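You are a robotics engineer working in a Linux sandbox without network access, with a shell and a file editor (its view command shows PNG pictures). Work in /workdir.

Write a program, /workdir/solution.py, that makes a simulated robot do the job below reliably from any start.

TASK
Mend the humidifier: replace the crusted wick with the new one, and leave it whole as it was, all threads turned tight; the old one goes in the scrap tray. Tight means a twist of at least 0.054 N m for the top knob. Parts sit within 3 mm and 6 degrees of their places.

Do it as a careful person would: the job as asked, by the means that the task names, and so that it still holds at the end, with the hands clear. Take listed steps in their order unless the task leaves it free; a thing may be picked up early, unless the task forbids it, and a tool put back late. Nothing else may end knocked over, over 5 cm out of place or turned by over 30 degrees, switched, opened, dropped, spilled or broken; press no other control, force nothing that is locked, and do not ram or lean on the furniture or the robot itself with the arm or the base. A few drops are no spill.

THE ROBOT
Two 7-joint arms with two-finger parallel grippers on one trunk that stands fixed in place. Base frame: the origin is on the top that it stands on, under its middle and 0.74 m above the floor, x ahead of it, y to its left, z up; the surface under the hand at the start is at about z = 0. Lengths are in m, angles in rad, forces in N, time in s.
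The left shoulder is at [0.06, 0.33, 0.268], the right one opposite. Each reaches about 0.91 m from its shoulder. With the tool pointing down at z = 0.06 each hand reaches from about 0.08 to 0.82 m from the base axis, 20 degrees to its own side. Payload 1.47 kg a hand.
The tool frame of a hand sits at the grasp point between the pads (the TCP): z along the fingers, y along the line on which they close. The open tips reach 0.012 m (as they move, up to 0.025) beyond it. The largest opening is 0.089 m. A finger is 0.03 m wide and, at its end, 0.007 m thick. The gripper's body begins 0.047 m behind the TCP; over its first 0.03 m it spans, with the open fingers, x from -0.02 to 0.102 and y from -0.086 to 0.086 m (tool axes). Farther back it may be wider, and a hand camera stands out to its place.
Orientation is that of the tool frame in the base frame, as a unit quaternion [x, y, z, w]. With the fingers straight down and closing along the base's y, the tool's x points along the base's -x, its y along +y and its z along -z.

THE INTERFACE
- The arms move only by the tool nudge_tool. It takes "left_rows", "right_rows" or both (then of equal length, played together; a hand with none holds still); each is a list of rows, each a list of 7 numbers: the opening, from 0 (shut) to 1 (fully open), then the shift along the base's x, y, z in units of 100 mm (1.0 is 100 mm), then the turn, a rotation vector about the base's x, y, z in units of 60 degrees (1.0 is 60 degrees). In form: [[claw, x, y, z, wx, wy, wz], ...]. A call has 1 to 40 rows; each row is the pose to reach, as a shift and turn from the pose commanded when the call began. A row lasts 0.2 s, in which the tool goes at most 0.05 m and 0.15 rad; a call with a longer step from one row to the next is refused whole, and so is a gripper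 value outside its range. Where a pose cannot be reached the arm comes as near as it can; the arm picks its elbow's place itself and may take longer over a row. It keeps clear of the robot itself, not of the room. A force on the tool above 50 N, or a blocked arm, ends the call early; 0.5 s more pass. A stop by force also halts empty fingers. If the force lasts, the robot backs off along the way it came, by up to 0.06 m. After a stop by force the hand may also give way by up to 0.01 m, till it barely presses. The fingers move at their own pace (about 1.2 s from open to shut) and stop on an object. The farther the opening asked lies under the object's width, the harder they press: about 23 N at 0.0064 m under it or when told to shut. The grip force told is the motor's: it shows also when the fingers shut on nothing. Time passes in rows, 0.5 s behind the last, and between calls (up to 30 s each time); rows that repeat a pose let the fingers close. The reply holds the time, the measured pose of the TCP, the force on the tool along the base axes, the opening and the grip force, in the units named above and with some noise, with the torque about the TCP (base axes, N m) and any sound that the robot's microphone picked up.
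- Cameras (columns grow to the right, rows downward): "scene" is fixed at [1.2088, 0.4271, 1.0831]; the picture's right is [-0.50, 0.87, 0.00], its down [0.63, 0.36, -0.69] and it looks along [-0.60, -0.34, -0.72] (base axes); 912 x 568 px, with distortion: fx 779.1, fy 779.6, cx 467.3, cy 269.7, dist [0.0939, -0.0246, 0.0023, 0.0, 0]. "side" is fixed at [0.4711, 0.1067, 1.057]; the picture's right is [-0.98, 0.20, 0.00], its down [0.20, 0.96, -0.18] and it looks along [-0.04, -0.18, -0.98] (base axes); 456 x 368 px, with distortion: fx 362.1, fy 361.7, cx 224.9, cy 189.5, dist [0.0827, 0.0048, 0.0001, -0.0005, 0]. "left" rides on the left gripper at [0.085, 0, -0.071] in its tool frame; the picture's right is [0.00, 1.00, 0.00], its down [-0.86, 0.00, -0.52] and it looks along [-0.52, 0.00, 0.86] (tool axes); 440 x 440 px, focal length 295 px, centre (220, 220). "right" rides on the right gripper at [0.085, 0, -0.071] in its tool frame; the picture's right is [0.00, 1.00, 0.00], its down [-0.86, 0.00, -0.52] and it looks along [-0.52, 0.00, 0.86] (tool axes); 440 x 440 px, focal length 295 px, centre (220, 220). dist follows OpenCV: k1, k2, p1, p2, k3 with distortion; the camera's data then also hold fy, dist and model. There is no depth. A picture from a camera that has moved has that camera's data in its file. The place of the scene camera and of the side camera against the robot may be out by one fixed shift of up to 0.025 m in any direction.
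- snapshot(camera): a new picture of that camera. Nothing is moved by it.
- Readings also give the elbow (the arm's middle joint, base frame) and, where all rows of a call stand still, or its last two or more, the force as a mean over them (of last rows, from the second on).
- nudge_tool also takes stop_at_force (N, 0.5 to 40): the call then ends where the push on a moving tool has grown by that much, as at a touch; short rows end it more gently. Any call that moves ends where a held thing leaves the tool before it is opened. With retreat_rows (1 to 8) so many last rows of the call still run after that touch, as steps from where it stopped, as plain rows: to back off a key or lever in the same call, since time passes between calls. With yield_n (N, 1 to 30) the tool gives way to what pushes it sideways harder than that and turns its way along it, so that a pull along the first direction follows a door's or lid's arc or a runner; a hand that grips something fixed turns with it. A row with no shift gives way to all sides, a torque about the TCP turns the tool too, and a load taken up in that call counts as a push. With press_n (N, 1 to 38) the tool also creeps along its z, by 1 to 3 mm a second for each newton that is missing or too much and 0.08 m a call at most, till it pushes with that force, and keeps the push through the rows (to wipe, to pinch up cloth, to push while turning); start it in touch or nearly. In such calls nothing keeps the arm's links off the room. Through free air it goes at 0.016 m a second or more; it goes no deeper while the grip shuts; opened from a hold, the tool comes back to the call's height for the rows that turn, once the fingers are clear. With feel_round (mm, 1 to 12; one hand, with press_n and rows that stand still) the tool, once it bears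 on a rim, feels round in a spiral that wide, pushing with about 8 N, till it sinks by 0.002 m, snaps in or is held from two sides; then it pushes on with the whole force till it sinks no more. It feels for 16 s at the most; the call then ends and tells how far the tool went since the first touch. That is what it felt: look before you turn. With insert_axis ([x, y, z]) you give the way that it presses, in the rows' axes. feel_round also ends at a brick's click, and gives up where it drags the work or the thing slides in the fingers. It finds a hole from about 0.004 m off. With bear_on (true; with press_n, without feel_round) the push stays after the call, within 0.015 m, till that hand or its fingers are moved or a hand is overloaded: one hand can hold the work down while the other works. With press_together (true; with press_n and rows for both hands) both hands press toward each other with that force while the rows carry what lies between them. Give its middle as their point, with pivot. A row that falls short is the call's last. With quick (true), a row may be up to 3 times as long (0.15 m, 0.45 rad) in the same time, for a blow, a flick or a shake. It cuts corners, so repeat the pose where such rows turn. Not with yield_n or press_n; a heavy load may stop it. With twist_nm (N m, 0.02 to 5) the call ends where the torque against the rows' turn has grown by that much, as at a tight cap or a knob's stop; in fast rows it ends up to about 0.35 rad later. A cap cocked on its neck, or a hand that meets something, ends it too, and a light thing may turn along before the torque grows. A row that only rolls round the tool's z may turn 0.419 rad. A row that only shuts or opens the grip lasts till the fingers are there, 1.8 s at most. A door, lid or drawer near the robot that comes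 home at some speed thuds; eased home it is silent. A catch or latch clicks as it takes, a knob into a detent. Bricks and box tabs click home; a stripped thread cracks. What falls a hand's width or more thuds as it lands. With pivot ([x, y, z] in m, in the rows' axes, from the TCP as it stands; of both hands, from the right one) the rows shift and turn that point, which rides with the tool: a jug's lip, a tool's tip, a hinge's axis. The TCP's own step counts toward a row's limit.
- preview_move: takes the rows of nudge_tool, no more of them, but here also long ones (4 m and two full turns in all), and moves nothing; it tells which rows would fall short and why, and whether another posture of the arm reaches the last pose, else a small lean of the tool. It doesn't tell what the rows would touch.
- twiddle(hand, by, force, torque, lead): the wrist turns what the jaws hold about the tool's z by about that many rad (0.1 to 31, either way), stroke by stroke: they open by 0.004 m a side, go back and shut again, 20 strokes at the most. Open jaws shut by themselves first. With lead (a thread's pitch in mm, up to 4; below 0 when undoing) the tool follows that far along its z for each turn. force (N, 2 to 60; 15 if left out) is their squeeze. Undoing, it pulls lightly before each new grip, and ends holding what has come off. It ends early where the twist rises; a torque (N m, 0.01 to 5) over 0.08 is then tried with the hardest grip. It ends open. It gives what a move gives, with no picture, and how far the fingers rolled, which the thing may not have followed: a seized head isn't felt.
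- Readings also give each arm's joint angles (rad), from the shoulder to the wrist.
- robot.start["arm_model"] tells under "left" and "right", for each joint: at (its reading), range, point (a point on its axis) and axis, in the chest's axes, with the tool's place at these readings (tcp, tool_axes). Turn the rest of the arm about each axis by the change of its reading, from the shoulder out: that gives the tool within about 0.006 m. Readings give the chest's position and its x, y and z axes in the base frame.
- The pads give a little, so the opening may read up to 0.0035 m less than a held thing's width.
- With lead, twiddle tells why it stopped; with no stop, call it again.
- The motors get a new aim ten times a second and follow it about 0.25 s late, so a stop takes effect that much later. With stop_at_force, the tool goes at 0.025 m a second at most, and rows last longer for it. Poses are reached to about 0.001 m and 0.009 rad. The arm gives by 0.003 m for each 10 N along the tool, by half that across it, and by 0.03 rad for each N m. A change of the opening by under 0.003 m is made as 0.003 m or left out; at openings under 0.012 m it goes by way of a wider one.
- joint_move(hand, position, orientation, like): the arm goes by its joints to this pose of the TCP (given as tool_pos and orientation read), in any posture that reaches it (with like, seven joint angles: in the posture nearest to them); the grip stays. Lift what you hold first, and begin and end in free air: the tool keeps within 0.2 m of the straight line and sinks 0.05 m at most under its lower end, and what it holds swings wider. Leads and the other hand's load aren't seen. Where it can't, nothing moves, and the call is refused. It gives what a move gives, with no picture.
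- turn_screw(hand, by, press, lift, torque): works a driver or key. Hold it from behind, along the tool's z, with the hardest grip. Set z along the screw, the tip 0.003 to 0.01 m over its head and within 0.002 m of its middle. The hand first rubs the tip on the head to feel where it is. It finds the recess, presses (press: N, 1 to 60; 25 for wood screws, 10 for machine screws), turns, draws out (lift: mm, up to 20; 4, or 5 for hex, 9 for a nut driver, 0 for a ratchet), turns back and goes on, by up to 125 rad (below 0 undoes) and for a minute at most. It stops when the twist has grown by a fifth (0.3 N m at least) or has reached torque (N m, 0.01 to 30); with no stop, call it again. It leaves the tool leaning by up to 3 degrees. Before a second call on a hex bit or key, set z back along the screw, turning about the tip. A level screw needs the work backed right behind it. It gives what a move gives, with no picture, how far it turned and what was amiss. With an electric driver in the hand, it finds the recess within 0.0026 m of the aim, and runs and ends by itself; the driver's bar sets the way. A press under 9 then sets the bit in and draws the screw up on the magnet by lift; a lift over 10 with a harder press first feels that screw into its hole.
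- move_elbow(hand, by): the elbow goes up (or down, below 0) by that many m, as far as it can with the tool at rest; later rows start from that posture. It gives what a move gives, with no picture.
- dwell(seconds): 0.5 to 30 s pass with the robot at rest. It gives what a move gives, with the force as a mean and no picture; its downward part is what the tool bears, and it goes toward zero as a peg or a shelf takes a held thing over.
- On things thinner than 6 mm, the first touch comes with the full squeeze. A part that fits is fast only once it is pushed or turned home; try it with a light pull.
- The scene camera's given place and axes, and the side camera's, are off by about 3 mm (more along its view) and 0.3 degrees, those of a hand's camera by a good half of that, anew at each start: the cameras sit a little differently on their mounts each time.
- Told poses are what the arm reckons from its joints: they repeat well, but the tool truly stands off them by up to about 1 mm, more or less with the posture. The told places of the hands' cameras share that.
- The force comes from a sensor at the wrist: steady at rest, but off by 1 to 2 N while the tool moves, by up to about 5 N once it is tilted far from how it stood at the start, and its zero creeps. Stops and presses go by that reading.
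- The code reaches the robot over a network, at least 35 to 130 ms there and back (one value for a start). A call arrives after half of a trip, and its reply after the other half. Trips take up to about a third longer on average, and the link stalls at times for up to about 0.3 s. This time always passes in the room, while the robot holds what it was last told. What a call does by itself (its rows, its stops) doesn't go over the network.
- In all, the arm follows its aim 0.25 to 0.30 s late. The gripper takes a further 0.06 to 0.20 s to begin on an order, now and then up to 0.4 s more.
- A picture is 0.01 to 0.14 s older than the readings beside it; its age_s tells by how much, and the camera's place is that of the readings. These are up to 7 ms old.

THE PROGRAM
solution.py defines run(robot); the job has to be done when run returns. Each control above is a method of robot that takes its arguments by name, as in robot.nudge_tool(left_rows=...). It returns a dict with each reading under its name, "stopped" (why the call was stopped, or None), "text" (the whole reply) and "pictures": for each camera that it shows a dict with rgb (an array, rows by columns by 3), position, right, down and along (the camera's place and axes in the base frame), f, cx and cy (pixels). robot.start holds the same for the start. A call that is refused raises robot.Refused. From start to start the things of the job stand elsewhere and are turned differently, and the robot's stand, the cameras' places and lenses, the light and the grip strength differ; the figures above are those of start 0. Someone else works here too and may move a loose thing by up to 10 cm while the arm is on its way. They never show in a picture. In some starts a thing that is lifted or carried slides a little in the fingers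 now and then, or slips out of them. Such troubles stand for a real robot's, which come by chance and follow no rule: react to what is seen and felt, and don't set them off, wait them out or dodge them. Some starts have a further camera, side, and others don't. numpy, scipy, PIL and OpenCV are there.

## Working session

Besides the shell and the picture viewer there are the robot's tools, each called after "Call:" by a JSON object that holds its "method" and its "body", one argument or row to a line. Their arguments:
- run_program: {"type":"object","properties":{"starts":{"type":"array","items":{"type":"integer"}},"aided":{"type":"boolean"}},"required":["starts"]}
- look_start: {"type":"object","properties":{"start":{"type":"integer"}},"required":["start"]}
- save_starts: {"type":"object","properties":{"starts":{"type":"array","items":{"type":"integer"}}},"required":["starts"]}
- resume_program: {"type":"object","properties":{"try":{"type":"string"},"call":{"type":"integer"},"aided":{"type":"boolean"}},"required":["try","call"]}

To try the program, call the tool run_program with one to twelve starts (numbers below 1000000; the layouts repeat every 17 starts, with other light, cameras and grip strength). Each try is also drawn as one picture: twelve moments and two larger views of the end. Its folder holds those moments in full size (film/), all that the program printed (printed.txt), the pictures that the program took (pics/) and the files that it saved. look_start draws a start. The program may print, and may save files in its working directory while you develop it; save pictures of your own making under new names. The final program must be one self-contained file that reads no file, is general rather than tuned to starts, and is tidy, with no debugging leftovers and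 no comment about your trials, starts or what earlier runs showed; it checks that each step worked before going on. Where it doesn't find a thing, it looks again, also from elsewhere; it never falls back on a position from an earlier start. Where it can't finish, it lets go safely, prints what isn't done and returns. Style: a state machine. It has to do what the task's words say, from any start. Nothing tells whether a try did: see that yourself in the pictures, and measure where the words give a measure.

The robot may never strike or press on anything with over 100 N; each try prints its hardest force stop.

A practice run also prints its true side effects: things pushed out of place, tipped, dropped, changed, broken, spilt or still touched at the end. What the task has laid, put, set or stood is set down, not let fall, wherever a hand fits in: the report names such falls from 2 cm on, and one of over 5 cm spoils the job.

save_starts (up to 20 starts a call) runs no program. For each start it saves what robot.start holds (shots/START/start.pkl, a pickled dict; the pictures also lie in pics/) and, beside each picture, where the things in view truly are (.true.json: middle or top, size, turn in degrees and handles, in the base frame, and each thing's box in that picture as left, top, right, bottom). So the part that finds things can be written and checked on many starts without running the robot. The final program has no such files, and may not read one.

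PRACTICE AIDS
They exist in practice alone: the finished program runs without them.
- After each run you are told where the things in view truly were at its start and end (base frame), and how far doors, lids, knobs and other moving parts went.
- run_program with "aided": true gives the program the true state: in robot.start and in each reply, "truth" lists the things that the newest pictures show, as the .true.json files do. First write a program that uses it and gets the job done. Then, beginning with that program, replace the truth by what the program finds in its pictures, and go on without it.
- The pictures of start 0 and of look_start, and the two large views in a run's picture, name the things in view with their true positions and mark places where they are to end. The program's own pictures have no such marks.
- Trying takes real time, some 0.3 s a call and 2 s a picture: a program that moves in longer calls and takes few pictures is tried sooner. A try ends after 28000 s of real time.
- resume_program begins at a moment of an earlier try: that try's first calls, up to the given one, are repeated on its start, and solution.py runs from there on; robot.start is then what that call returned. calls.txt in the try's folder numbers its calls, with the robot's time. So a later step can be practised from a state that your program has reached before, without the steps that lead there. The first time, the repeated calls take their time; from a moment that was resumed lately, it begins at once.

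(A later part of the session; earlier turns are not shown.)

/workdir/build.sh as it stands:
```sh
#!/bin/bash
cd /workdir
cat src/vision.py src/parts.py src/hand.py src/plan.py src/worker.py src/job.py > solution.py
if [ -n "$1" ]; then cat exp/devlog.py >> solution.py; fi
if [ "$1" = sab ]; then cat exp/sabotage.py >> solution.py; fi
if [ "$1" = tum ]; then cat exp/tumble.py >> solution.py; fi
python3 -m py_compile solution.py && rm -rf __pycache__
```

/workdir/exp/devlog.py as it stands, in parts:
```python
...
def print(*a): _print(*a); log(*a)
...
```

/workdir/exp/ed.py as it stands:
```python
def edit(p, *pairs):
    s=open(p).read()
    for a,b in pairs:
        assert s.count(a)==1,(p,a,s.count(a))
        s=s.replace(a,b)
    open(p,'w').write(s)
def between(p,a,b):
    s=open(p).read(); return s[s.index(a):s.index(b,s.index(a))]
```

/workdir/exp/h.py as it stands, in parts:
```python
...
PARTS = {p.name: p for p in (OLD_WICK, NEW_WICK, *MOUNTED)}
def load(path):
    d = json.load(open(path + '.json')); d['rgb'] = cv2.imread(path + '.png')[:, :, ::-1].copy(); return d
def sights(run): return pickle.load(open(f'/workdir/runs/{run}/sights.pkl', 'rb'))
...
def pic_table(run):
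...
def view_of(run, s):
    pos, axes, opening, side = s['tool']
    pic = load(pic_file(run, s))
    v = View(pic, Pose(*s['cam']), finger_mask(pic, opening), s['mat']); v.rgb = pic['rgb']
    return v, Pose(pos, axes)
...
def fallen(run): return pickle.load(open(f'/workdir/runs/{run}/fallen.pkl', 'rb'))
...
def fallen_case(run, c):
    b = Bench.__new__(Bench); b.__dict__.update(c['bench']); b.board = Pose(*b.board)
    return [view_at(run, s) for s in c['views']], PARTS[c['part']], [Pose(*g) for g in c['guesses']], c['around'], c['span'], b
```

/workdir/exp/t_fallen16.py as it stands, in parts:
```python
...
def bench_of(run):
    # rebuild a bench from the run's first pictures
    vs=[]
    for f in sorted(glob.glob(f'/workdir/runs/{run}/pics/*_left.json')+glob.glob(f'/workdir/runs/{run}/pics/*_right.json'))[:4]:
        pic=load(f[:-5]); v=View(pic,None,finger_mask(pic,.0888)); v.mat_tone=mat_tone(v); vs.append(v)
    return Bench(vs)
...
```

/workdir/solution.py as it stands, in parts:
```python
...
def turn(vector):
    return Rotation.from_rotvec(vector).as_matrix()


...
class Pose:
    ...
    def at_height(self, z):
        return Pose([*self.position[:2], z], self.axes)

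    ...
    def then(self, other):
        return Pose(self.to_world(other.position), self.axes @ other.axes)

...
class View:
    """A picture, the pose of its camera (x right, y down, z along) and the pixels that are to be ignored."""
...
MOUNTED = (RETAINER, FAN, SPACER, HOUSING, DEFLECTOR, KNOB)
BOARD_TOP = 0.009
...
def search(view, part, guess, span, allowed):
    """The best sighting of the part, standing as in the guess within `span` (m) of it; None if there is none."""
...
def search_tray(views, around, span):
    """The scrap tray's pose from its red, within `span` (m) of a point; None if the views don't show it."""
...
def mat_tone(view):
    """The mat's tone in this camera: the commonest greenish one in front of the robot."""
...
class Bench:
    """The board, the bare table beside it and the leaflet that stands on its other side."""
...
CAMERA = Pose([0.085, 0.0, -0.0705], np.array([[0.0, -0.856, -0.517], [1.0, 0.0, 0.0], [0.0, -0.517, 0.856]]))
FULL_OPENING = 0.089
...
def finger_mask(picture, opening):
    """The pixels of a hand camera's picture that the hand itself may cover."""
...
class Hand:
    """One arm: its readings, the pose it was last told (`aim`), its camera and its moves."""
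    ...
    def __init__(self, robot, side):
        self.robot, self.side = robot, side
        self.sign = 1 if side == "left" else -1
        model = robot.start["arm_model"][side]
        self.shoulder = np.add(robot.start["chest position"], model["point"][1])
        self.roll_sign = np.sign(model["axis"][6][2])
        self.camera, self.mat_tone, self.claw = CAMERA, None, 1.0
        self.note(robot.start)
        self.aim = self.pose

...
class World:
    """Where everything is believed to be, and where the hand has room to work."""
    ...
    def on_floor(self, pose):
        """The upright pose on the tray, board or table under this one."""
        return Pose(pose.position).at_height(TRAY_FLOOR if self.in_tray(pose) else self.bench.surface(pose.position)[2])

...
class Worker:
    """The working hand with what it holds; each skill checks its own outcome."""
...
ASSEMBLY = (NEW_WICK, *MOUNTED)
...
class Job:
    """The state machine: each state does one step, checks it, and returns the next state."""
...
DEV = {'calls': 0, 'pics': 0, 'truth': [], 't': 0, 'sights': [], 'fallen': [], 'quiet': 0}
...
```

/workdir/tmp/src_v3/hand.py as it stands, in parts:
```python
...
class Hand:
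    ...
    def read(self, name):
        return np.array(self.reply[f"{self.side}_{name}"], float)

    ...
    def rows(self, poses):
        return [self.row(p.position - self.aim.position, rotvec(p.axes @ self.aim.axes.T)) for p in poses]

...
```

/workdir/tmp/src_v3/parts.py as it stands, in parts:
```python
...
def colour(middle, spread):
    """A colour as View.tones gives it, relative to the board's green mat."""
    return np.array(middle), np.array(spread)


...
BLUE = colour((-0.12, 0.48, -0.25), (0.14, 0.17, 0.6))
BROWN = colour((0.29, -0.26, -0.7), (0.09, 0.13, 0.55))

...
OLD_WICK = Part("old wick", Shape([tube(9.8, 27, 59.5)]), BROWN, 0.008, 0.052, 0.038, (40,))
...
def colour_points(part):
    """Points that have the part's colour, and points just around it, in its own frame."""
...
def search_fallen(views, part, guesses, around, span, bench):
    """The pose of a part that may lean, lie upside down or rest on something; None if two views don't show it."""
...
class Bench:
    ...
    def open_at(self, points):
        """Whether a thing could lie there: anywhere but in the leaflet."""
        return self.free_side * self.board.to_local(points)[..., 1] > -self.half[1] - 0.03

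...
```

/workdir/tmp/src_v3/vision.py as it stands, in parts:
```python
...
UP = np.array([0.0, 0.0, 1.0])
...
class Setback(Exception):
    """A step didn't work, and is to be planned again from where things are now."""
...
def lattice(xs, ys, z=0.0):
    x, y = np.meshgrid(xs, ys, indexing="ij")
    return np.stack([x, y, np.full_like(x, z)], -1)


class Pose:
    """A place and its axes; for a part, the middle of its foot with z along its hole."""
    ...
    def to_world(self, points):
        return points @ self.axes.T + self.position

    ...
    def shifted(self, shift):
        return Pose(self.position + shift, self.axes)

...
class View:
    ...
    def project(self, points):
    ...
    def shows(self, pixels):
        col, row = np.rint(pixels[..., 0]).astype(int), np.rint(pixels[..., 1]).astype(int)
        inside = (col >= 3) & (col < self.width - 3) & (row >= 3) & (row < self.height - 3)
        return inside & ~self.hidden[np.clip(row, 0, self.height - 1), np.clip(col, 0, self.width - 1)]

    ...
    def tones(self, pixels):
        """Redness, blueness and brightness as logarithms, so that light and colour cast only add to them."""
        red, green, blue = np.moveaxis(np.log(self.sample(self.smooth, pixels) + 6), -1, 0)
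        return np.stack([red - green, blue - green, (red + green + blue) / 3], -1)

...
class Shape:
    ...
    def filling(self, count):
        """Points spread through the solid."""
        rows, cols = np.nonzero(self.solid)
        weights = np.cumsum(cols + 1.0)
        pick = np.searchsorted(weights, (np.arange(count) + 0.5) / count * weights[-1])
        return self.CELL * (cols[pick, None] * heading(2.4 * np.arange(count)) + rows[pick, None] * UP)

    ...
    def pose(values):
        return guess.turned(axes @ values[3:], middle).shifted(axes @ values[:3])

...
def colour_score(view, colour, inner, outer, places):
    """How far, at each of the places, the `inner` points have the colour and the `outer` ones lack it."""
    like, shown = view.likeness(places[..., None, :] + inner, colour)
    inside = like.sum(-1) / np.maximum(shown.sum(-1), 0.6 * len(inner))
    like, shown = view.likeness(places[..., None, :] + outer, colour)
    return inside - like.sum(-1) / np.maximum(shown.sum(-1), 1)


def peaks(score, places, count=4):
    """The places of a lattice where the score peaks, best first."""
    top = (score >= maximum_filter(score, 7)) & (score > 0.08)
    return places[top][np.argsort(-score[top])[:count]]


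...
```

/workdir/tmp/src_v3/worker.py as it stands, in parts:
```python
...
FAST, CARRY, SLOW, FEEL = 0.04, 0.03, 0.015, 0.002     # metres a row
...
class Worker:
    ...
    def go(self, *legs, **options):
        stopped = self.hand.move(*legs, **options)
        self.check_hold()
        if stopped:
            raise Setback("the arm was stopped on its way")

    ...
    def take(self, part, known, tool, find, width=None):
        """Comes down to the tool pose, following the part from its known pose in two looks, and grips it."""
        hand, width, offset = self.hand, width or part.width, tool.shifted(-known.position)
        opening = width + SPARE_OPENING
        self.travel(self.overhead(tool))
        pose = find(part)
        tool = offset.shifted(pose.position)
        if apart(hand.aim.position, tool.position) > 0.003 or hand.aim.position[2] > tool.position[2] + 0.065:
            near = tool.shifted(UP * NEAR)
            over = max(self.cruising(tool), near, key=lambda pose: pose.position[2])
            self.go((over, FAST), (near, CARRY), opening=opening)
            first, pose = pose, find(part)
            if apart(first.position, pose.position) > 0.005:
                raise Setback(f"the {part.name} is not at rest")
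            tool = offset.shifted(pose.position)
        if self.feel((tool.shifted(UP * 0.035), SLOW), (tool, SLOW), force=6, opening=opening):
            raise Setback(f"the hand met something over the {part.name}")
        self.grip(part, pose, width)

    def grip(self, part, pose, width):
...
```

View /workdir/tmp/a.png

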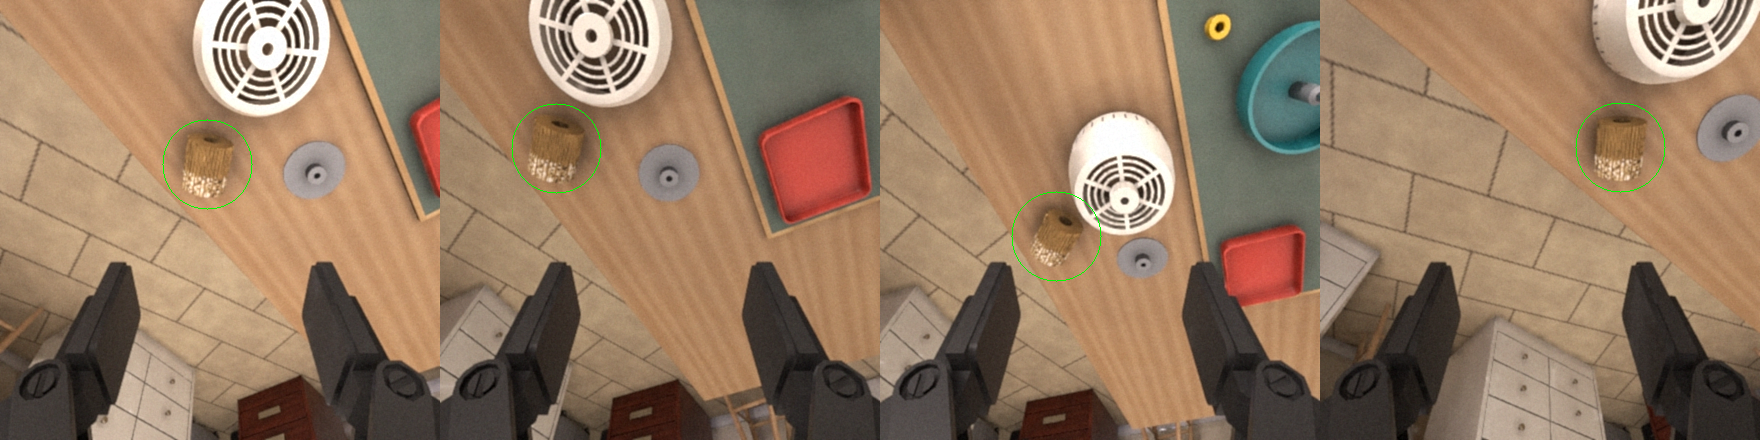

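```bash
cd /workdir && cat > tmp/t1.py <<'E'
exec(open('/workdir/exp/h.py').read())
np.set_printoptions(precision=2)
T=[];W=[];rows=[]
for run in sorted(glob.glob('runs/01[567]_*')):
    run=run.split('/')[1]
    try: S=sights(run)
    except Exception: continue
    for s in S:
        if s['part']=='old wick' and s['edges']>.5 and s['true'] and s['pic'] in pic_table(run) and s['tool']:
            v,_=view_of(run,s); pose=Pose(*s['pose']); px=v.project(pose.to_world(OLD_WICK.shape.filling(200))); t=v.tones(px[v.shows(px)])-v.mat_tone
            T.append(t); rows.append((run,s['why'][:20],round(s['edges'],2),round(float(s['tint']),2),t))
T=np.vstack(T); print(len(rows),np.percentile(T,[10,25,50,75,90],axis=0))
run='017_start2'; c=fallen(run)[1]; views,part,guesses,around,span,b=fallen_case(run,c)
wood=np.vstack([v.tones(v.project(lattice(np.arange(.2,.5,.01),np.arange(-.3,-.26,.01)).reshape(-1,3)))-v.mat_tone for v in views]); print('wood',np.percentile(wood,[10,25,50,75,90],axis=0))
for col in (BROWN, colour((.33,-.38,-.5),(.08,.1,.6)), colour((.33,-.4,-.4),(.09,.11,.7)), colour((.32,-.42,-.5),(.09,.13,.7))):
    lk=lambda t: np.exp(-.5*(((t-col[0])/col[1])**2).sum(-1))
    per=np.array([lk(r[4]).mean() for r in rows if len(r[4])]); print(col,'wick',np.percentile(per,[0,5,25,50]),'wood',lk(wood).mean())
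    shape=part.shape
    steps = np.arange(-span, span, max(0.006, shape.radius / 4))
    places = np.stack([lattice(steps, steps) + [*around[:2], z] for z in np.arange(0, 0.18, 0.012)])
    score = np.sum([[colour_score(view, col, *colour_points(part), level) for level in places] for view in views], 0)
    print((peaks(score * b.open_at(places), places, 3)*1000).round().tolist(), score.max())
for r in rows[::12]: print(r[:4],np.median(r[4],0))
E
python3 tmp/t1.py
```

```text
245 [[ 0.26 -0.46 -1.  ]
 [ 0.31 -0.41 -0.73]
 [ 0.35 -0.35 -0.4 ]
 [ 0.39 -0.24 -0.01]
 [ 0.43 -0.15  0.21]]
wood [[ 0.29 -0.21 -0.06]
 [ 0.3  -0.18  0.09]
 [ 0.31 -0.17  0.2 ]
 [ 0.32 -0.15  0.27]
 [ 0.33 -0.13  0.34]]
(array([ 0.29, -0.26, -0.7 ]), array([0.09, 0.13, 0.55])) wick [0.13 0.18 0.25 0.31] wood 0.21838322641114333
[[398.0, -283.0, 24.0], [391.0, -216.0, 0.0], [438.0, -142.0, 24.0]] 0.47872549361958117
(array([ 0.33, -0.38, -0.5 ]), array([0.08, 0.1 , 0.6 ])) wick [0.19 0.23 0.3  0.43] wood 0.10395737744616242
[[432.0, -304.0, 0.0], [438.0, -142.0, 60.0]] 1.5842027074006233
(array([ 0.33, -0.4 , -0.4 ]), array([0.09, 0.11, 0.7 ])) wick [0.22 0.27 0.35 0.47] wood 0.12468490270762357
[[432.0, -304.0, 0.0], [438.0, -142.0, 60.0], [445.0, -142.0, 0.0]] 1.782859494824628
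(array([ 0.32, -0.42, -0.5 ]), array([0.09, 0.13, 0.7 ])) wick [0.24 0.27 0.34 0.46] wood 0.13456569424509682
[[432.0, -304.0, 0.0], [445.0, -142.0, 0.0], [438.0, -142.0, 60.0]] 1.4581067029370178
('015_start18', 'measure_hold<lift<ta', 0.77, 0.39) [ 0.36 -0.37 -0.65]
('015_start19', 'measure_hold<look<se', 0.7, 0.32) [ 0.34 -0.33 -0.08]
('015_start27', 'measure_hold<lift<ta', 0.75, 0.21) [ 0.33 -0.32  0.11]
('015_start28', 'measure_hold<look<se', 0.77, 0.28) [ 0.42 -0.41 -0.74]
('015_start30', 'measure_hold<lift<ta', 0.78, 0.43) [ 0.38 -0.39 -0.77]
('015_start31', 'measure_hold<look<se', 0.79, 0.27) [ 0.4  -0.41 -0.63]
('015_start33', 'measure_hold<lift<ta', 0.69, 0.33) [ 0.37 -0.39 -0.57]
('015_start34', 'measure_hold<look<se', 0.86, 0.28) [ 0.43 -0.43 -1.01]
('016_start35', 'measure_hold<lift<li', 0.71, 0.36) [ 0.38 -0.4  -0.67]
('016_start39', 'find<find_lying<set_', 0.78, 0.3) [ 0.4  -0.32 -0.89]
('016_start41', 'measure_hold<look<fi', 0.78, 0.44) [ 0.36 -0.35 -0.28]
('016_start42', 'find<find_lying<insp', 0.89, 0.15) [ 0.32 -0.29  0.18]
('016_start45', 'measure_hold<look<fi', 0.73, 0.42) [ 0.36 -0.36 -0.46]
('017_start0', 'find_lying<inspect<r', 0.84, 0.2) [ 0.33 -0.29  0.1 ]
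('017_start10', 'measure_hold<look<fi', 0.74, 0.35) [ 0.34 -0.34 -0.21]
('017_start3', 'measure_hold<look<fi', 0.79, 0.43) [ 0.35 -0.35 -0.33]
('017_start4', 'find_lying<inspect<r', 0.8, 0.17) [ 0.32 -0.28  0.1 ]
('017_start6', 'measure_hold<look<fi', 0.72, 0.38) [ 0.33 -0.32 -0.18]
('017_start8', 'find_lying<inspect<r', 0.9, 0.22) [ 0.32 -0.28  0.09]
('017_start9', 'find_astray<recover<', 1, 1.0) [ 0.33 -0.38  0.26]
('017_start9', 'measure_hold<look<fi', 0.65, 0.33) [ 0.35 -0.35 -0.14]
```

```bash
cd /workdir && python3 - <<'E'
exec(open('exp/ed.py').read())
edit('src/parts.py', ("BROWN = colour((0.29, -0.26, -0.7), (0.09, 0.13, 0.55))","BROWN = colour((0.34, -0.38, -0.4), (0.09, 0.11, 0.7))"))
edit('src/worker.py', ("""            raise Setback(f"the hand met something over the {part.name}")
        self.grip(part, pose, width)
""","""            if hand.pose.position[2] > tool.position[2] + 0.007:
                raise Setback(f"the hand met something over the {part.name}")
            self.go((hand.aim.shifted(UP * 0.001), SLOW))
        self.grip(part, pose, width)
"""))
E
cat > exp/t_fallen.py <<'E'
exec(open('/workdir/exp/h.py').read())
import time
from multiprocessing import Pool
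def one(a):
    run,i=a; c=fallen(run)[i]; t=c['true']
    if not t: return ''
    args=fallen_case(run,c); part=args[1]; t0=time.process_time()
    pose=search_fallen(*args)
    f=lambda p: p and '%s lean %.0f'%((p.to_world(UP*part.shape.height/2)-t['centre'])*1000,np.degrees(p.lean))
    return '%s %d %s nv%d true %s tilt %s | was %s | now %s cpu %.1f'%(run,i,part.name,len(args[0]),t['centre'],t['tilt'],f(c['out'] and Pose(*c['out'])),f(pose),time.process_time()-t0)
jobs=[(r.split('/')[-2],i) for pat in sys.argv[1:] for r in sorted(glob.glob(f'/workdir/runs/{pat}/fallen.pkl')) for i in range(len(pickle.load(open(r,'rb'))))]
cv2.setNumThreads(1)
with Pool(os.cpu_count()) as p:
    for l in p.imap(one,jobs): print(l)
E
nproc; OMP_NUM_THREADS=1 python3 exp/t_fallen.py '017_*'
```

```text
2
017_start0 0 deflector nv4 true [0.44, 0.194, 0.009] tilt 0 | was [ 0.   0.5 -2.4] lean 1 | now [ 0.   0.5 -2.4] lean 1 cpu 1.3
017_start0 1 spacer nv4 true [0.572, 0.262, 0.008] tilt 0 | was [-0.4 -0.3  0.4] lean 1 | now [-0.4 -0.3  0.4] lean 1 cpu 3.8
017_start1 0 deflector nv4 true [0.593, 0.206, 0.009] tilt 0 | was [ 0.7  0.9 -1.1] lean 1 | now [ 0.7  0.9 -1.1] lean 1 cpu 1.4
017_start1 1 fan nv4 true [0.623, 0.004, 0.104] tilt 0 | was [ 1.   0.5 -0.7] lean 0 | now [ 1.   0.5 -0.7] lean 0 cpu 22.7
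017_start1 2 retainer nv4 true [0.174, -0.003, 0.008] tilt 0 | was [ 0.4 -0.2 -1.1] lean 1 | now [ 0.4 -0.2 -1.1] lean 1 cpu 3.1
017_start10 0 spacer nv4 true [0.269, 0.129, 0.017] tilt 180 | was [-0.5 -0.3  0.4] lean 1 | now [-0.5 -0.3  0.4] lean 1 cpu 4.2
017_start10 1 retainer nv4 true [0.193, 0.121, 0.017] tilt 0 | was [-0.4 -0.1 -1.7] lean 0 | now [-0.4 -0.1 -1.7] lean 0 cpu 3.1
017_start10 2 fan nv4 true [0.266, -0.209, 0.012] tilt 0 | was [-1.2  0.5 -0.3] lean 1 | now [-1.2  0.5 -0.3] lean 1 cpu 1.8
017_start11 0 knob nv4 true [0.612, 0.241, 0.009] tilt 180 | was [ 0.4  0.2 -0.1] lean 179 | now [ 0.4  0.2 -0.1] lean 179 cpu 4.7
017_start11 1 knob nv4 true [0.605, 0.165, 0.014] tilt 90 | was [ 2.4  1.6 -1. ] lean 79 | now [ 2.4  1.6 -1. ] lean 79 cpu 4.6
017_start11 2 knob nv4 true [0.605, 0.165, 0.014] tilt 90 | was [ 2.1  1.1 -3.6] lean 94 | now [ 2.1  1.1 -3.6] lean 94 cpu 5.0
017_start2 0 deflector nv4 true [0.325, -0.18, 0.009] tilt 0 | was [ 0.8  0.  -1.3] lean 1 | now [ 0.8  0.  -1.3] lean 1 cpu 1.4
017_start2 1 old wick nv4 true [0.442, -0.314, 0.027] tilt 90 | was None | now [-1.4 -1.1 -0.4] lean 90 cpu 7.1
017_start2 2 old wick nv8 true [0.442, -0.314, 0.027] tilt 90 | was None | now None cpu 11.1
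017_start2 3 old wick nv12 true [0.442, -0.314, 0.027] tilt 90 | was None | now None cpu 15.4
017_start3 0 spacer nv4 true [0.644, 0.323, 0.008] tilt 0 | was [ 1.  -0.4 -1.1] lean 2 | now [ 1.  -0.4 -1.1] lean 2 cpu 4.3
017_start3 1 fan nv4 true [0.573, 0.197, 0.016] tilt 8 | was [ 1.1  0.  -0.2] lean 8 | now [ 1.1  0.  -0.2] lean 8 cpu 1.9
017_start4 0 deflector nv4 true [0.564, 0.203, 0.009] tilt 0 | was [ 1.3  0.9 -1.8] lean 1 | now [ 1.3  0.9 -1.8] lean 1 cpu 1.4
017_start4 1 fan nv4 true [0.425, 0.277, 0.014] tilt 5 | was [ 1.4  1.4 -2.5] lean 6 | now [ 1.4  1.4 -2.5] lean 6 cpu 1.7
017_start5 0 deflector nv4 true [0.733, 0.311, 0.009] tilt 0 | was [-0.1  0.7 -0.7] lean 2 | now [-0.1  0.7 -0.7] lean 2 cpu 1.4
017_start5 1 fan nv4 true [0.573, 0.181, 0.016] tilt 8 | was [ 1.   0.1 -0.9] lean 8 | now [ 1.   0.1 -0.9] lean 8 cpu 1.8

017_start5 3 retainer nv4 true [0.579, 0.336, 0.008] tilt 0 | was [ 0.4  0.4 -1.9] lean 1 | now [ 0.4  0.4 -1.9] lean 1 cpu 2.6
017_start5 4 retainer nv4 true [0.626, 0.294, 0.008] tilt 0 | was [ 0.6 -0.1 -2.1] lean 1 | now [ 0.6 -0.1 -2.1] lean 1 cpu 2.4
017_start6 0 deflector nv4 true [0.402, -0.183, 0.009] tilt 0 | was [-0.6 -1.1 -1.6] lean 1 | now [-0.6 -1.1 -1.6] lean 1 cpu 1.3
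017_start6 1 fan nv4 true [0.348, -0.14, 0.016] tilt 8 | was [-1.4 -0.5 -0.9] lean 8 | now [-1.4 -0.5 -0.9] lean 8 cpu 1.9
017_start6 2 new wick nv4 true [0.533, 0.157, 0.039] tilt 0 | was [ 0.5 -1.8 -0.2] lean 1 | now [ 0.5 -1.8 -0.2] lean 1 cpu 3.3



017_start8 0 deflector nv4 true [0.52, 0.19, 0.009] tilt 0 | was [ 0.8 -0.3 -2.1] lean 0 | now [ 0.8 -0.3 -2.1] lean 0 cpu 1.4
017_start8 1 fan nv4 true [0.312, -0.097, 0.021] tilt 0 | was [0.1 0.  0.9] lean 1 | now [0.1 0.  0.9] lean 1 cpu 1.9
017_start9 0 knob nv4 true [0.446, -0.062, 0.023] tilt 90 | was [-1.   0.7  0.5] lean 92 | now [-1.   0.7  0.5] lean 92 cpu 4.9
017_start9 1 knob nv4 true [0.403, -0.052, 0.018] tilt 0 | was [-0.   0.5 -0.6] lean 3 | now [-0.   0.5 -0.6] lean 3 cpu 6.8
017_start9 2 old wick nv4 true [0.266, -0.083, 0.036] tilt 90 | was [-1.1  1.2 -0.1] lean 91 | now [-1.1  1.2 -0.1] lean 91 cpu 4.5
017_start9 3 old wick nv4 true [0.196, -0.084, 0.039] tilt 180 | was [-0.3  0.4 -1. ] lean 1 | now [-0.3  0.4 -1. ] lean 1 cpu 3.3
017_start9 4 old wick nv4 true [0.289, -0.073, 0.039] tilt 180 | was [-0.6  0.3 -1.4] lean 1 | now [-0.6  0.3 -1.4] lean 1 cpu 3.4
```

```bash
cd /workdir && cat > exp/margins.py <<'E'
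exec(open('/workdir/exp/h.py').read())
from collections import defaultdict
np.set_printoptions(precision=2)
D=defaultdict(list)
for pat in sys.argv[1:]:
  for r in sorted(glob.glob(f'/workdir/runs/{pat}/sights.pkl')):
    run=r.split('/')[-2]
    for s in sights(run):
        why=s['why'].split('<'); 
        if 'search' in s['why'] or 'astray' in s['why'] or 'survey' in s['why']: continue
        if s['part']!='humidifier' and s['true'] and np.linalg.norm(np.array(s['guess'][0][:2])-s['true']['centre'][:2])>.012: continue
        key=(s['part']+(str(len(s['stack'] or [])) if s['part']=='humidifier' else ''),[w for w in why if w!='find'][0])
        D[key].append((s['edges'],s['tint'],run,s['pic']))
for k in sorted(D):
    a=sorted(D[k]); e=np.array([x[0] for x in a]); t=np.array([x[1] for x in a])
    print(k,len(a),'edges',np.percentile(e,[0,2,10,50]),'tint',np.percentile(t,[0,2,10,50]),'worst',[(x[2],x[3],round(x[0],2),round(float(x[1]),2)) for x in a[:2] if x[0]<.6])
E
python3 exp/margins.py '015_*' '017_*'
```

```text
('deflector', 'find_lying') 77 edges [0.84 0.87 0.9  0.95] tint [0.7  0.72 0.74 0.8 ] worst []
('deflector', 'measure_hold') 232 edges [0.62 0.63 0.69 0.76] tint [0.53 0.56 0.59 0.65] worst []
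('deflector', 'mount') 20 edges [0.72 0.72 0.73 0.81] tint [0.72 0.73 0.75 0.8 ] worst []
('fan', 'find_lying') 79 edges [0.74 0.77 0.81 0.87] tint [0.13 0.24 0.25 0.55] worst []
('fan', 'measure_hold') 298 edges [0.42 0.54 0.6  0.69] tint [0.08 0.12 0.22 0.38] worst [('017_start10', 286, 0.42, 0.65), ('015_start21', 136, 0.45, 0.35)]
('fan', 'mount') 20 edges [0.71 0.72 0.74 0.85] tint [0.33 0.33 0.34 0.4 ] worst []
('housing', 'find_lying') 67 edges [0.74 0.81 0.86 0.88] tint [0.31 0.36 0.39 0.53] worst []
('housing', 'measure_hold') 212 edges [0.71 0.72 0.75 0.84] tint [0.26 0.4  0.47 0.58] worst []
('housing', 'mount') 20 edges [0.69 0.73 0.79 0.85] tint [0.39 0.43 0.52 0.56] worst []
('humidifier0', 'find_base') 63 edges [0.84 0.89 0.89 0.92] tint [0.   0.1  0.18 0.45] worst []
('humidifier1', 'find_base') 129 edges [0.87 0.9  0.92 0.95] tint [0.03 0.06 0.08 0.21] worst []
('humidifier2', 'find_base') 144 edges [0.87 0.89 0.91 0.94] tint [0.03 0.05 0.1  0.17] worst []
('humidifier3', 'find_base') 107 edges [0.82 0.84 0.88 0.93] tint [0.03 0.05 0.05 0.23] worst []
('humidifier4', 'find_base') 106 edges [0.82 0.83 0.85 0.92] tint [0.21 0.21 0.23 0.27] worst []
('humidifier5', 'find_base') 86 edges [0.73 0.77 0.8  0.88] tint [0.29 0.35 0.46 0.57] worst []
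('humidifier6', 'find_base') 63 edges [0.76 0.77 0.8  0.88] tint [0.3  0.31 0.32 0.36] worst []
('humidifier7', 'find_base') 542 edges [0.75 0.78 0.82 0.88] tint [0.2  0.25 0.31 0.38] worst []
('knob', 'find_lying') 88 edges [0.44 0.63 0.74 0.9 ] tint [0.42 0.43 0.64 0.77] worst [('017_start11', 117, 0.44, 0.75)]
('knob', 'measure_hold') 218 edges [0.53 0.7  0.79 0.88] tint [0.32 0.4  0.46 0.56] worst [('017_start9', 111, 0.53, 0.56)]
('knob', 'see_knob') 388 edges [0.64 0.72 0.78 0.85] tint [0.44 0.49 0.52 0.65] worst []
('new wick', 'find_lying') 43 edges [0.7  0.71 0.73 0.77] tint [0.25 0.29 0.32 0.46] worst []
('new wick', 'measure_hold') 154 edges [0.61 0.67 0.7  0.8 ] tint [0.14 0.16 0.25 0.4 ] worst []
('new wick', 'mount') 21 edges [0.75 0.75 0.75 0.77] tint [0.25 0.25 0.27 0.32] worst []
('old wick', 'find_lying') 44 edges [0.66 0.67 0.73 0.83] tint [0.12 0.14 0.17 0.23] worst []
('old wick', 'measure_hold') 107 edges [0.57 0.62 0.68 0.76] tint [0.16 0.18 0.23 0.35] worst [('017_start2', 179, 0.57, 0.25)]
('retainer', 'find_lying') 75 edges [0.66 0.73 0.81 0.86] tint [0.17 0.2  0.34 0.5 ] worst []
('retainer', 'measure_hold') 264 edges [0.53 0.65 0.73 0.8 ] tint [0.2  0.24 0.27 0.36] worst [('015_start19', 131, 0.53, 0.46), ('015_start31', 203, 0.6, 0.38)]
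('retainer', 'mount') 20 edges [0.78 0.78 0.8  0.84] tint [0.27 0.3  0.35 0.46] worst []
('spacer', 'find_lying') 69 edges [0.77 0.82 0.88 0.95] tint [0.29 0.33 0.49 0.56] worst []
('spacer', 'measure_hold') 220 edges [0.64 0.67 0.72 0.88] tint [0.12 0.14 0.18 0.31] worst []
('spacer', 'mount') 20 edges [0.73 0.73 0.74 0.78] tint [0.41 0.42 0.46 0.49] worst []
```

```bash
cd /workdir && for s in 35 36 38 40 43 46; do echo "== $s"; grep -n "== recover\|ASTRAY\|SAB dropped" runs/016_start$s/log.txt | tail -n 9 | cut -c1-170; done; sed -n 1,12p runs/016_start36/calls.txt; wc -l runs/016_start36/calls.txt; grep -n "mount mm" runs/016_start36/log.txt; ls runs/016_start36/pics | head -20; ls shots
```

```text
== 35
185:== recover call 150 t244 cpu8 held=None stack=3
186:   ASTRAY truth spacer {'centre': [0.623, 0.002, 0.124], 'tilt': 0, 'foot_top_z': [0.116, 0.132]} last [623.9   2.4   9. ]
334:   SAB dropped fan at [593.1 216.4 223.5]
336:== recover call 277 t433 cpu15 held=None stack=2
337:   ASTRAY truth fan {'centre': [0.642, 0.166, 0.017], 'tilt': 161, 'foot_top_z': [-0.009, 0.042]} last [601.  219.8   0. ]
356:== recover call 291 t458 cpu27 held=None stack=2
357:   ASTRAY truth fan {'centre': [0.642, 0.166, 0.017], 'tilt': 161, 'foot_top_z': [-0.009, 0.042]} last [647.1 167.9   9.8]
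376:== recover call 305 t481 cpu40 held=None stack=2
377:   ASTRAY truth fan {'centre': [0.642, 0.166, 0.017], 'tilt': 161, 'foot_top_z': [-0.009, 0.042]} last [646.8 169.3  -0.7]
== 36
100:   SAB dropped deflector at [ 540.3 -215.5  167.4]
102:== recover call 78 t136 cpu5 held=None stack=5
== 38
137:   SAB dropped deflector at [697.3 182.3 203.9]
139:== recover call 111 t170 cpu6 held=None stack=5
140:   ASTRAY truth deflector {'centre': [0.699, 0.175, 0.015], 'tilt': 10, 'foot_top_z': [-0.001, 0.032]} last [697.4 177.7   0. ]
176:   SAB dropped housing at [581.3 -53.8 265.6]
178:== recover call 143 t214 cpu7 held=None stack=4
179:   ASTRAY truth housing {'centre': [0.583, -0.053, 0.094], 'tilt': 0, 'foot_top_z': [0.039, 0.149]} last [583.2 -53.5   9. ]
211:   SAB dropped spacer at [539.3 114.7 226.4]
213:== recover call 174 t251 cpu9 held=None stack=3
214:   ASTRAY truth spacer {'centre': [0.571, 0.05, 0.019], 'tilt': 90, 'foot_top_z': [0.005, 0.033]} last [540. 115.   9.]
== 40
217:   SAB dropped old wick at [545.4 -14.8 267.4]
219:== recover call 181 t277 cpu11 held=None stack=0
220:   ASTRAY truth old wick {'centre': [0.483, -0.128, 0.032], 'tilt': 101, 'foot_top_z': [0.0, 0.065]} last [536.6  -7.9   9. ]
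241:== recover call 197 t298 cpu17 held=None stack=0
242:   ASTRAY truth old wick {'centre': [0.483, -0.128, 0.032], 'tilt': 101, 'foot_top_z': [0.0, 0.065]} last [ 478.8 -134.1   -1.7]
261:== recover call 211 t319 cpu22 held=None stack=0
262:   ASTRAY truth old wick {'centre': [0.483, -0.128, 0.032], 'tilt': 101, 'foot_top_z': [0.0, 0.065]} last [ 478.3 -124.1   12.9]
281:== recover call 225 t341 cpu27 held=None stack=0
282:   ASTRAY truth old wick {'centre': [0.483, -0.128, 0.032], 'tilt': 101, 'foot_top_z': [0.0, 0.065]} last [ 487.6 -114.6    4. ]
== 43
121:   SAB dropped housing at [ 463.4 -147.3  321.1]
123:== recover call 96 t159 cpu6 held=None stack=4
124:   ASTRAY truth housing {'centre': [0.485, -0.185, 0.06], 'tilt': 6, 'foot_top_z': [-0.002, 0.122]} last [ 464.1 -147.8    0. ]
133:== recover call 104 t165 cpu6 held=None stack=4
134:   ASTRAY truth housing {'centre': [0.485, -0.185, 0.06], 'tilt': 6, 'foot_top_z': [-0.002, 0.122]} last [461.3 100.5  39.3]
144:== recover call 112 t171 cpu6 held=None stack=4
145:   ASTRAY truth housing {'centre': [0.485, -0.185, 0.06], 'tilt': 6, 'foot_top_z': [-0.002, 0.122]} last [ 471.5 -159.1   40.3]
== 46
152:   SAB dropped housing at [564.  -68.  237.2]
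154:== recover call 124 t188 cpu6 held=None stack=4
155:   ASTRAY truth housing {'centre': [0.565, -0.067, 0.094], 'tilt': 0, 'foot_top_z': [0.039, 0.149]} last [566.  -67.2   9. ]
170:   SAB dropped housing at [564.6 -67.1 327.8]
172:== recover call 140 t205 cpu7 held=None stack=4
173:   ASTRAY truth housing {'centre': [0.565, -0.069, 0.098], 'tilt': 2, 'foot_top_z': [0.041, 0.156]} last [565.5 -66.6   9. ]
223:   SAB dropped fan at [584.9  94.5 236.7]
225:== recover call 186 t268 cpu10 held=None stack=2
226:   ASTRAY truth fan {'centre': [0.584, 0.047, 0.021], 'tilt': 180, 'foot_top_z': [0.009, 0.033]} last [593.4  97.3   9. ]
1 1.8 s nudge_tool
2 1.9 s snapshot
3 3.4 s nudge_tool
4 3.5 s snapshot
5 5.8 s nudge_tool
6 9.7 s nudge_tool
7 9.9 s snapshot
8 11.4 s nudge_tool
9 11.5 s snapshot
10 13.1 s nudge_tool
11 13.2 s snapshot
12 14.8 s nudge_tool
136 runs/016_start36/calls.txt
22:   mount mm [ 0.1  1.2 -1.1] mrad [-0.7 -0.4 -0.3]
000_left.json
000_left.png
000_right.json
000_right.png
000_scene.json
000_scene.png
000_side.json
000_side.png
002_left.json
002_left.png
004_right.json
004_right.png
008_right.json
008_right.png
011_right.json
011_right.png
013_right.json
013_right.png
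015_right.json
015_right.png
0
1
10
11
12
13
14
15
16
2
3
4
5
6
7
8
9
```

```bash
cd /workdir && cat > exp/mkresume.py <<'E'
"""mkresume.py run:call:part ... -> exp/resume.py, a shim that rebuilds the job's state at those moments"""
exec(open('/workdir/exp/h.py').read())
import base64, zlib
cases=[]
for arg in sys.argv[1:]:
    run,call,name=arg.split(':'); call=int(call); name=name.replace('_',' '); start=int(run.split('start')[1])
    files=sorted(glob.glob(f'runs/{run}/pics/*_left.json')+glob.glob(f'runs/{run}/pics/*_right.json'))[:4]; vs=[]
    for f in files:
        pic=load(f[:-5]); v=View(pic,None,finger_mask(pic,.0888)); v.mat_tone=mat_tone(v); vs.append(v)
    b=Bench(vs); tray=search_tray(vs,b.board.position,.42); S=[s for s in sights(run) if s['pic']<=call]
    log=open(f'runs/{run}/log.txt').read(); m=re.findall(r'mount mm \[(.*?)\] mrad \[(.*?)\]',log)[-1]
    mount=[np.array(x.split(),float)/1000 for x in m]
    base=[s for s in S if s['part']=='humidifier' and s['edges']>.7][-1]['pose'][0]
    head=re.search(r'== recover call %d t(\d+) .* stack=(\d)'%call,log); n=int(head[2])
    old=not any(s['part']=='old wick' and 'measure_hold' in s['why'] for s in S)
    stack=(['old wick' if old else 'new wick']+[p.name for p in MOUNTED])[:n]
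    lying={p:[s for s in S if s['part']==p and s['edges']>.6][-1]['pose'][0] for p in PARTS if p not in stack and any(s['part']==p for s in S)}
    st=pickle.load(open(f'shots/{start%17}/start.pkl','rb'))
    first=[s for s in S if s['part']=='humidifier' and s['edges']>.7][0]['pose'][0]
    t=float(open(f'runs/{run}/calls.txt').read().split('\n')[call-1].split()[1])
    L=lambda x: np.asarray(x).tolist()
    cases.append(dict(t=t,bench={k:L(v) for k,v in dict(b.__dict__,board=b.board.position,axes=b.board.axes,cells=0).items()},tray=(L(tray.position),L(tray.axes)),mount=L(mount),base=L(base),stack=stack,lying={k:L(v) for k,v in lying.items()},astray=name,
        model={k:st[k] for k in ('arm_model','chest position')},home=L(first) if '== bring_closer' in log else None,mat=L(S[-1]['mat'])))
    print(run,t,stack,{k:v*1000 for k,v in lying.items()})
blob=base64.b64encode(zlib.compress(pickle.dumps(cases))).decode()
open('exp/resume.py','w').write('''
import base64, zlib
CASES = pickle.loads(zlib.decompress(base64.b64decode(%r)))
def survey(self):
    r = self.robot; c = min(CASES, key=lambda c: abs(c['t'] - r.start['time_s'])); P = {p.name: p for p in (OLD_WICK, *ASSEMBLY)}
    for k, v in c['model'].items(): r.start.setdefault(k, v)
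    b = Bench.__new__(Bench); b.__dict__.update({k: np.array(v) if isinstance(v, list) else v for k, v in c['bench'].items()}); b.board = Pose(b.board, b.axes)
    b.cells = lattice(np.arange(0, 1, b.CELL), np.arange(-0.5, 0.5, b.CELL))
    h = self.hand = Hand(r, 'left' if b.free_side == 1 else 'right'); h.mat_tone = np.array(c['mat']); h.claw = h.opening / FULL_OPENING
    h.camera = CAMERA.then(Pose(c['mount'][0], turn(c['mount'][1]))); self.calibrated, self.tight = True, False
    w = self.world = World(h, b, Pose(c['base']).at_height(BOARD_TOP), Pose(c['tray'][0], np.array(c['tray'][1])), None)
    w.stack = tuple(P[n] for n in c['stack']); w.lying = {P[n]: w.on_floor(Pose(v)) for n, v in c['lying'].items()}; w.astray = P[c['astray']]
    w.lying[w.astray] = w.on_floor(h.pose)
    self.home = c['home'] and np.array([*c['home'][:2], BOARD_TOP]); self.worker = Worker(h, w); DEV['job'] = self
    if not DEV['truth']: DEV['truth'] = r.snapshot(camera='scene').get('truth', [])
    return self.recover
Job.survey = survey
_decide = Job.decide
def decide(self):
    if not self.world.astray and not self.worker.held: return print('RECOVERED')
    return _decide(self)
Job.decide = decide
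''' % blob)
E
python3 exp/mkresume.py 016_start35:277:fan 016_start36:78:deflector 016_start38:174:spacer 016_start40:181:old_wick 016_start43:96:housing 016_start46:186:fan
sed -i 's|^python3 -m py|if [ "$1" = res ]; then cat exp/resume.py >> solution.py; fi\npython3 -m py|' build.sh; ./build.sh res
```

```text
016_start35 432.9 ['new wick', 'retainer'] {'old wick': array([417.6,  57.4,  12.6]), 'fan': array([600.6, 219.9,  -0.1]), 'spacer': array([673.7, 114.3,   8.8]), 'housing': array([391.2, 234.5,  -0.7]), 'deflector': array([736.5, 280.6,  -0.9]), 'knob': array([449.9, -64.9,   9.2])}
016_start36 136.3 ['old wick', 'retainer', 'fan', 'spacer', 'housing'] {'new wick': array([619.1, 126. ,   8.8]), 'deflector': array([355.8,   6.6, 197.2]), 'knob': array([210.1, -19.3,   8.9])}
016_start38 251.2 ['old wick', 'retainer', 'fan'] {'new wick': array([497.2,  50.7,   8.2]), 'spacer': array([583.6, -53.1, 196.8]), 'housing': array([675. ,  70.4,   9.2]), 'deflector': array([451.2, 235.7,  -1. ]), 'knob': array([449.9,  -5.3,   9.1])}
016_start40 277.3 [] {'old wick': array([435.3,  11.9, 197.4]), 'new wick': array([607.5, 181.3,   8.2]), 'retainer': array([315.1, 115.6,   9.2]), 'fan': array([271.1, -19.6,   9.4]), 'spacer': array([360.9, -79.6,   9. ]), 'housing': array([ 435.8, -199.8,   -0.2]), 'deflector': array([ 600.8, -200. ,   -0.9]), 'knob': array([540.8, 115.4,   9.2])}
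016_start43 158.9 ['old wick', 'retainer', 'fan', 'spacer'] {'new wick': array([654.1,  70. ,   9.2]), 'housing': array([461.5, 100. , 196.7]), 'deflector': array([225.1, -19.8,   8.5]), 'knob': array([329.8,  25.1,   9.1])}
016_start46 267.6 ['old wick', 'retainer'] {'new wick': array([557.4,  64. ,   9.1]), 'fan': array([566.1, -67.8, 197.4]), 'spacer': array([344.8, -35.1,   8.9]), 'housing': array([675.8,  55.3,   9. ]), 'deflector': array([466.1, 250. ,  -1.1]), 'knob': array([ 269.9, -109.6,    0.2])}
```

Call:
{"method": "resume_program", "body": {
  "try": "016_start36",
  "call": 78,
  "aided": true
}}

```text
start 36: the program ran to its end; ended at 205 s after 45 calls; force stops 0; side effects: none; picture: runs/018_start36/film.png
truly, at the start (base frame, m): humidifier water bowl middle [0.356, 0.006, 0.094], turned 14.0 degrees; new wick middle [0.622, 0.127, 0.039], turned 157.0 degrees; wick retainer middle [0.356, 0.006, 0.085], turned 14.0 degrees; fan cartridge middle [0.357, 0.006, 0.104], turned 14.0 degrees; humidifier housing middle [0.356, 0.006, 0.094], turned 14.0 degrees; air deflector middle [0.356, 0.006, 0.157], turned 14.0 degrees; top knob middle [0.356, 0.006, 0.176], turned 14.0 degrees; scrap top [0.604, -0.047, 0.013], turned -2.0 degrees; humidifier leaflet middle [0.407, 0.339, 0.133], turned -1.0 degrees; humidifier project board middle [0.402, 0.045, 0.005], turned -2.0 degrees; scrap tray middle [0.604, -0.047, 0.02], turned -2.0 degrees
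truly, at the end (base frame, m): humidifier water bowl middle [0.357, 0.007, 0.094], turned 14.0 degrees; new wick middle [0.622, 0.127, 0.039], turned 157.0 degrees; wick retainer middle [0.357, 0.007, 0.085], turned 14.0 degrees; fan cartridge middle [0.357, 0.007, 0.104], turned 14.0 degrees; fan spacer middle [0.357, 0.007, 0.124], turned 14.0 degrees; humidifier housing middle [0.356, 0.007, 0.094], turned 14.0 degrees; air deflector middle [0.48, 0.116, 0.018], turned 88.0 degrees; top knob middle [0.21, -0.019, 0.018], turned 67.0 degrees; scrap top [0.604, -0.047, 0.013], turned -2.0 degrees; humidifier project board middle [0.402, 0.045, 0.005], turned -2.0 degrees; scrap tray middle [0.604, -0.047, 0.02], turned -2.0 degrees; humidifier leaflet middle [0.407, 0.339, 0.133], turned -1.0 degrees
Setback: the deflector had toppled.
   ASTRAY truth deflector {'centre': [0.399, -0.195, 0.009], 'tilt': 0, 'foot_top_z': [0.0, 0.017]} last [ 367.5 -182.3    0. ]
RECOVERED
END t 204.7 calls 45 cpu 6.847317459
```

Call:
{"method": "resume_program", "body": {
  "try": "016_start46",
  "call": 186,
  "aided": true
}}

```text
start 46: the program ran to its end; ended at 290 s after 12 calls; force stops 0; side effects: none; picture: runs/019_start46/film.png
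truly, at the start (base frame, m): humidifier water bowl middle [0.603, -0.065, 0.094], turned -152.0 degrees; new wick middle [0.555, 0.064, 0.039], turned 109.0 degrees; wick retainer middle [0.603, -0.065, 0.085], turned -152.0 degrees; fan cartridge middle [0.602, -0.066, 0.104], turned -152.0 degrees; humidifier housing middle [0.603, -0.065, 0.094], turned -152.0 degrees; air deflector middle [0.603, -0.065, 0.157], turned -152.0 degrees; top knob middle [0.603, -0.065, 0.176], turned -152.0 degrees; scrap top [0.39, 0.093, 0.013], turned -178.0 degrees; scrap tray middle [0.39, 0.093, 0.02], turned -178.0 degrees; humidifier leaflet middle [0.576, -0.287, 0.133], turned 177.0 degrees; humidifier project board middle [0.598, 0.016, 0.005], turned -178.0 degrees
truly, at the end (base frame, m): humidifier water bowl middle [0.565, -0.067, 0.094], turned -153.0 degrees; new wick middle [0.522, 0.086, 0.039], turned 103.0 degrees; wick retainer middle [0.565, -0.067, 0.085], turned -153.0 degrees; fan cartridge middle [0.584, 0.047, 0.021], turned -20.0 degrees; fan spacer middle [0.345, -0.035, 0.017], turned -169.0 degrees; humidifier housing middle [0.682, 0.057, 0.064], turned -145.0 degrees; air deflector middle [0.465, 0.25, 0.009], turned -134.0 degrees; top knob middle [0.27, -0.109, 0.009], turned 117.0 degrees; crusted wick middle [0.565, -0.067, 0.047], turned -153.0 degrees; scrap top [0.39, 0.093, 0.013], turned -178.0 degrees; humidifier project board middle [0.598, 0.016, 0.005], turned -178.0 degrees; humidifier leaflet middle [0.576, -0.287, 0.133], turned 177.0 degrees; scrap tray middle [0.39, 0.093, 0.02], turned -178.0 degrees
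   ASTRAY truth fan {'centre': [0.584, 0.047, 0.021], 'tilt': 180, 'foot_top_z': [0.009, 0.033]} last [584.8  94.3   9. ]
The job is not done, as the hand can't get at the toppled fan.
 - the old wick is not in the scrap tray
 - not mounted: new wick, fan, spacer, housing, deflector, knob
 - the knob is not tight
 - the humidifier is not back in its place
END t 290.4 calls 12 cpu 12.359639343
```

Call:
{"method": "resume_program", "body": {
  "try": "016_start35",
  "call": 277,
  "aided": true
}}

```text
start 35: the program ran to its end; ended at 623 s after 109 calls; force stops 0; side effects: none; picture: runs/020_start35/film.png
truly, at the start (base frame, m): humidifier water bowl middle [0.642, -0.006, 0.094], turned -145.0 degrees; new wick middle [0.381, -0.048, 0.039], turned -121.0 degrees; wick retainer middle [0.642, -0.006, 0.085], turned -145.0 degrees; fan cartridge middle [0.641, -0.007, 0.104], turned -145.0 degrees; humidifier housing middle [0.642, -0.006, 0.094], turned -145.0 degrees; air deflector middle [0.642, -0.006, 0.157], turned -145.0 degrees; top knob middle [0.642, -0.006, 0.176], turned -145.0 degrees; scrap top [0.424, 0.059, 0.013], turned -177.0 degrees; scrap tray middle [0.424, 0.059, 0.02], turned -177.0 degrees; humidifier leaflet middle [0.559, -0.338, 0.133], turned 179.0 degrees
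truly, at the end (base frame, m): humidifier water bowl middle [0.62, 0.003, 0.094], turned -145.0 degrees; new wick middle [0.62, 0.003, 0.047], turned -90.0 degrees; wick retainer middle [0.62, 0.004, 0.085], turned -150.0 degrees; fan cartridge middle [0.62, 0.005, 0.104], turned 108.0 degrees; fan spacer middle [0.68, 0.104, 0.017], turned -149.0 degrees; humidifier housing middle [0.39, 0.234, 0.055], turned -132.0 degrees; air deflector middle [0.735, 0.279, 0.009], turned -122.0 degrees; top knob middle [0.449, -0.065, 0.018], turned 134.0 degrees; crusted wick middle [0.416, 0.057, 0.043], turned -153.0 degrees; scrap top [0.424, 0.059, 0.013], turned -177.0 degrees; humidifier project board middle [0.633, -0.015, 0.005], turned -177.0 degrees; scrap tray middle [0.424, 0.059, 0.02], turned -177.0 degrees; humidifier leaflet middle [0.559, -0.338, 0.133], turned 179.0 degrees
   ASTRAY truth fan {'centre': [0.642, 0.166, 0.017], 'tilt': 161, 'foot_top_z': [-0.009, 0.042]} last [592.9 216.4   0. ]
Setback: the fan had toppled.
   ASTRAY truth fan {'centre': [0.587, -0.122, 0.021], 'tilt': 180, 'foot_top_z': [0.009, 0.033]} last [ 545.2 -125.1    9. ]
Setback: the fan has slipped from the fingers.
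   ASTRAY truth fan {'centre': [0.543, -0.107, 0.021], 'tilt': 180, 'foot_top_z': [0.009, 0.033]} last [ 588.9 -121.     9. ]
Setback: the fan had toppled.
   ASTRAY truth fan {'centre': [0.612, 0.223, 0.012], 'tilt': 0, 'foot_top_z': [0.0, 0.024]} last [597.3 199.7   0. ]
RECOVERED
END t 623.1 calls 109 cpu 48.857529427
```

Call:
{"method": "resume_program", "body": {
  "try": "016_start38",
  "call": 174,
  "aided": true
}}

```text
start 38: the program ran to its end; ended at 266 s after 12 calls; force stops 0; side effects: none; picture: runs/021_start38/film.png
truly, at the start (base frame, m): humidifier water bowl middle [0.621, -0.083, 0.094], turned 167.0 degrees; new wick middle [0.496, 0.05, 0.039], turned 94.0 degrees; fan cartridge middle [0.62, -0.082, 0.104], turned 167.0 degrees; humidifier housing middle [0.621, -0.083, 0.094], turned 167.0 degrees; air deflector middle [0.621, -0.083, 0.157], turned 167.0 degrees; top knob middle [0.621, -0.083, 0.176], turned 167.0 degrees; scrap top [0.336, 0.082, 0.013], turned 180.0 degrees; humidifier leaflet middle [0.581, -0.288, 0.133], turned 178.0 degrees; scrap tray middle [0.336, 0.082, 0.02], turned 180.0 degrees; humidifier project board middle [0.541, -0.004, 0.005], turned 180.0 degrees
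truly, at the end (base frame, m): humidifier water bowl middle [0.583, -0.054, 0.094], turned 168.0 degrees; new wick middle [0.496, 0.05, 0.039], turned 94.0 degrees; wick retainer middle [0.583, -0.053, 0.085], turned 168.0 degrees; fan cartridge middle [0.582, -0.053, 0.104], turned 168.0 degrees; fan spacer middle [0.571, 0.05, 0.019], turned -145.0 degrees; humidifier housing middle [0.675, 0.07, 0.064], turned -173.0 degrees; air deflector middle [0.45, 0.235, 0.009], turned -167.0 degrees; top knob middle [0.45, -0.005, 0.018], turned 112.0 degrees; crusted wick middle [0.583, -0.054, 0.047], turned 168.0 degrees; scrap top [0.336, 0.082, 0.013], turned 180.0 degrees; humidifier project board middle [0.541, -0.004, 0.005], turned 180.0 degrees; humidifier leaflet middle [0.581, -0.288, 0.133], turned 178.0 degrees; scrap tray middle [0.336, 0.082, 0.02], turned 180.0 degrees
   ASTRAY truth spacer {'centre': None, 'tilt': None, 'foot_top_z': None} last [539.5 114.6   9. ]
The job is not done, as the hand can't get at the toppled spacer.
 - the old wick is not in the scrap tray
 - not mounted: new wick, spacer, housing, deflector, knob
 - the knob is not tight
 - the humidifier is not back in its place
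END t 266.4 calls 12 cpu 5.805243302
```

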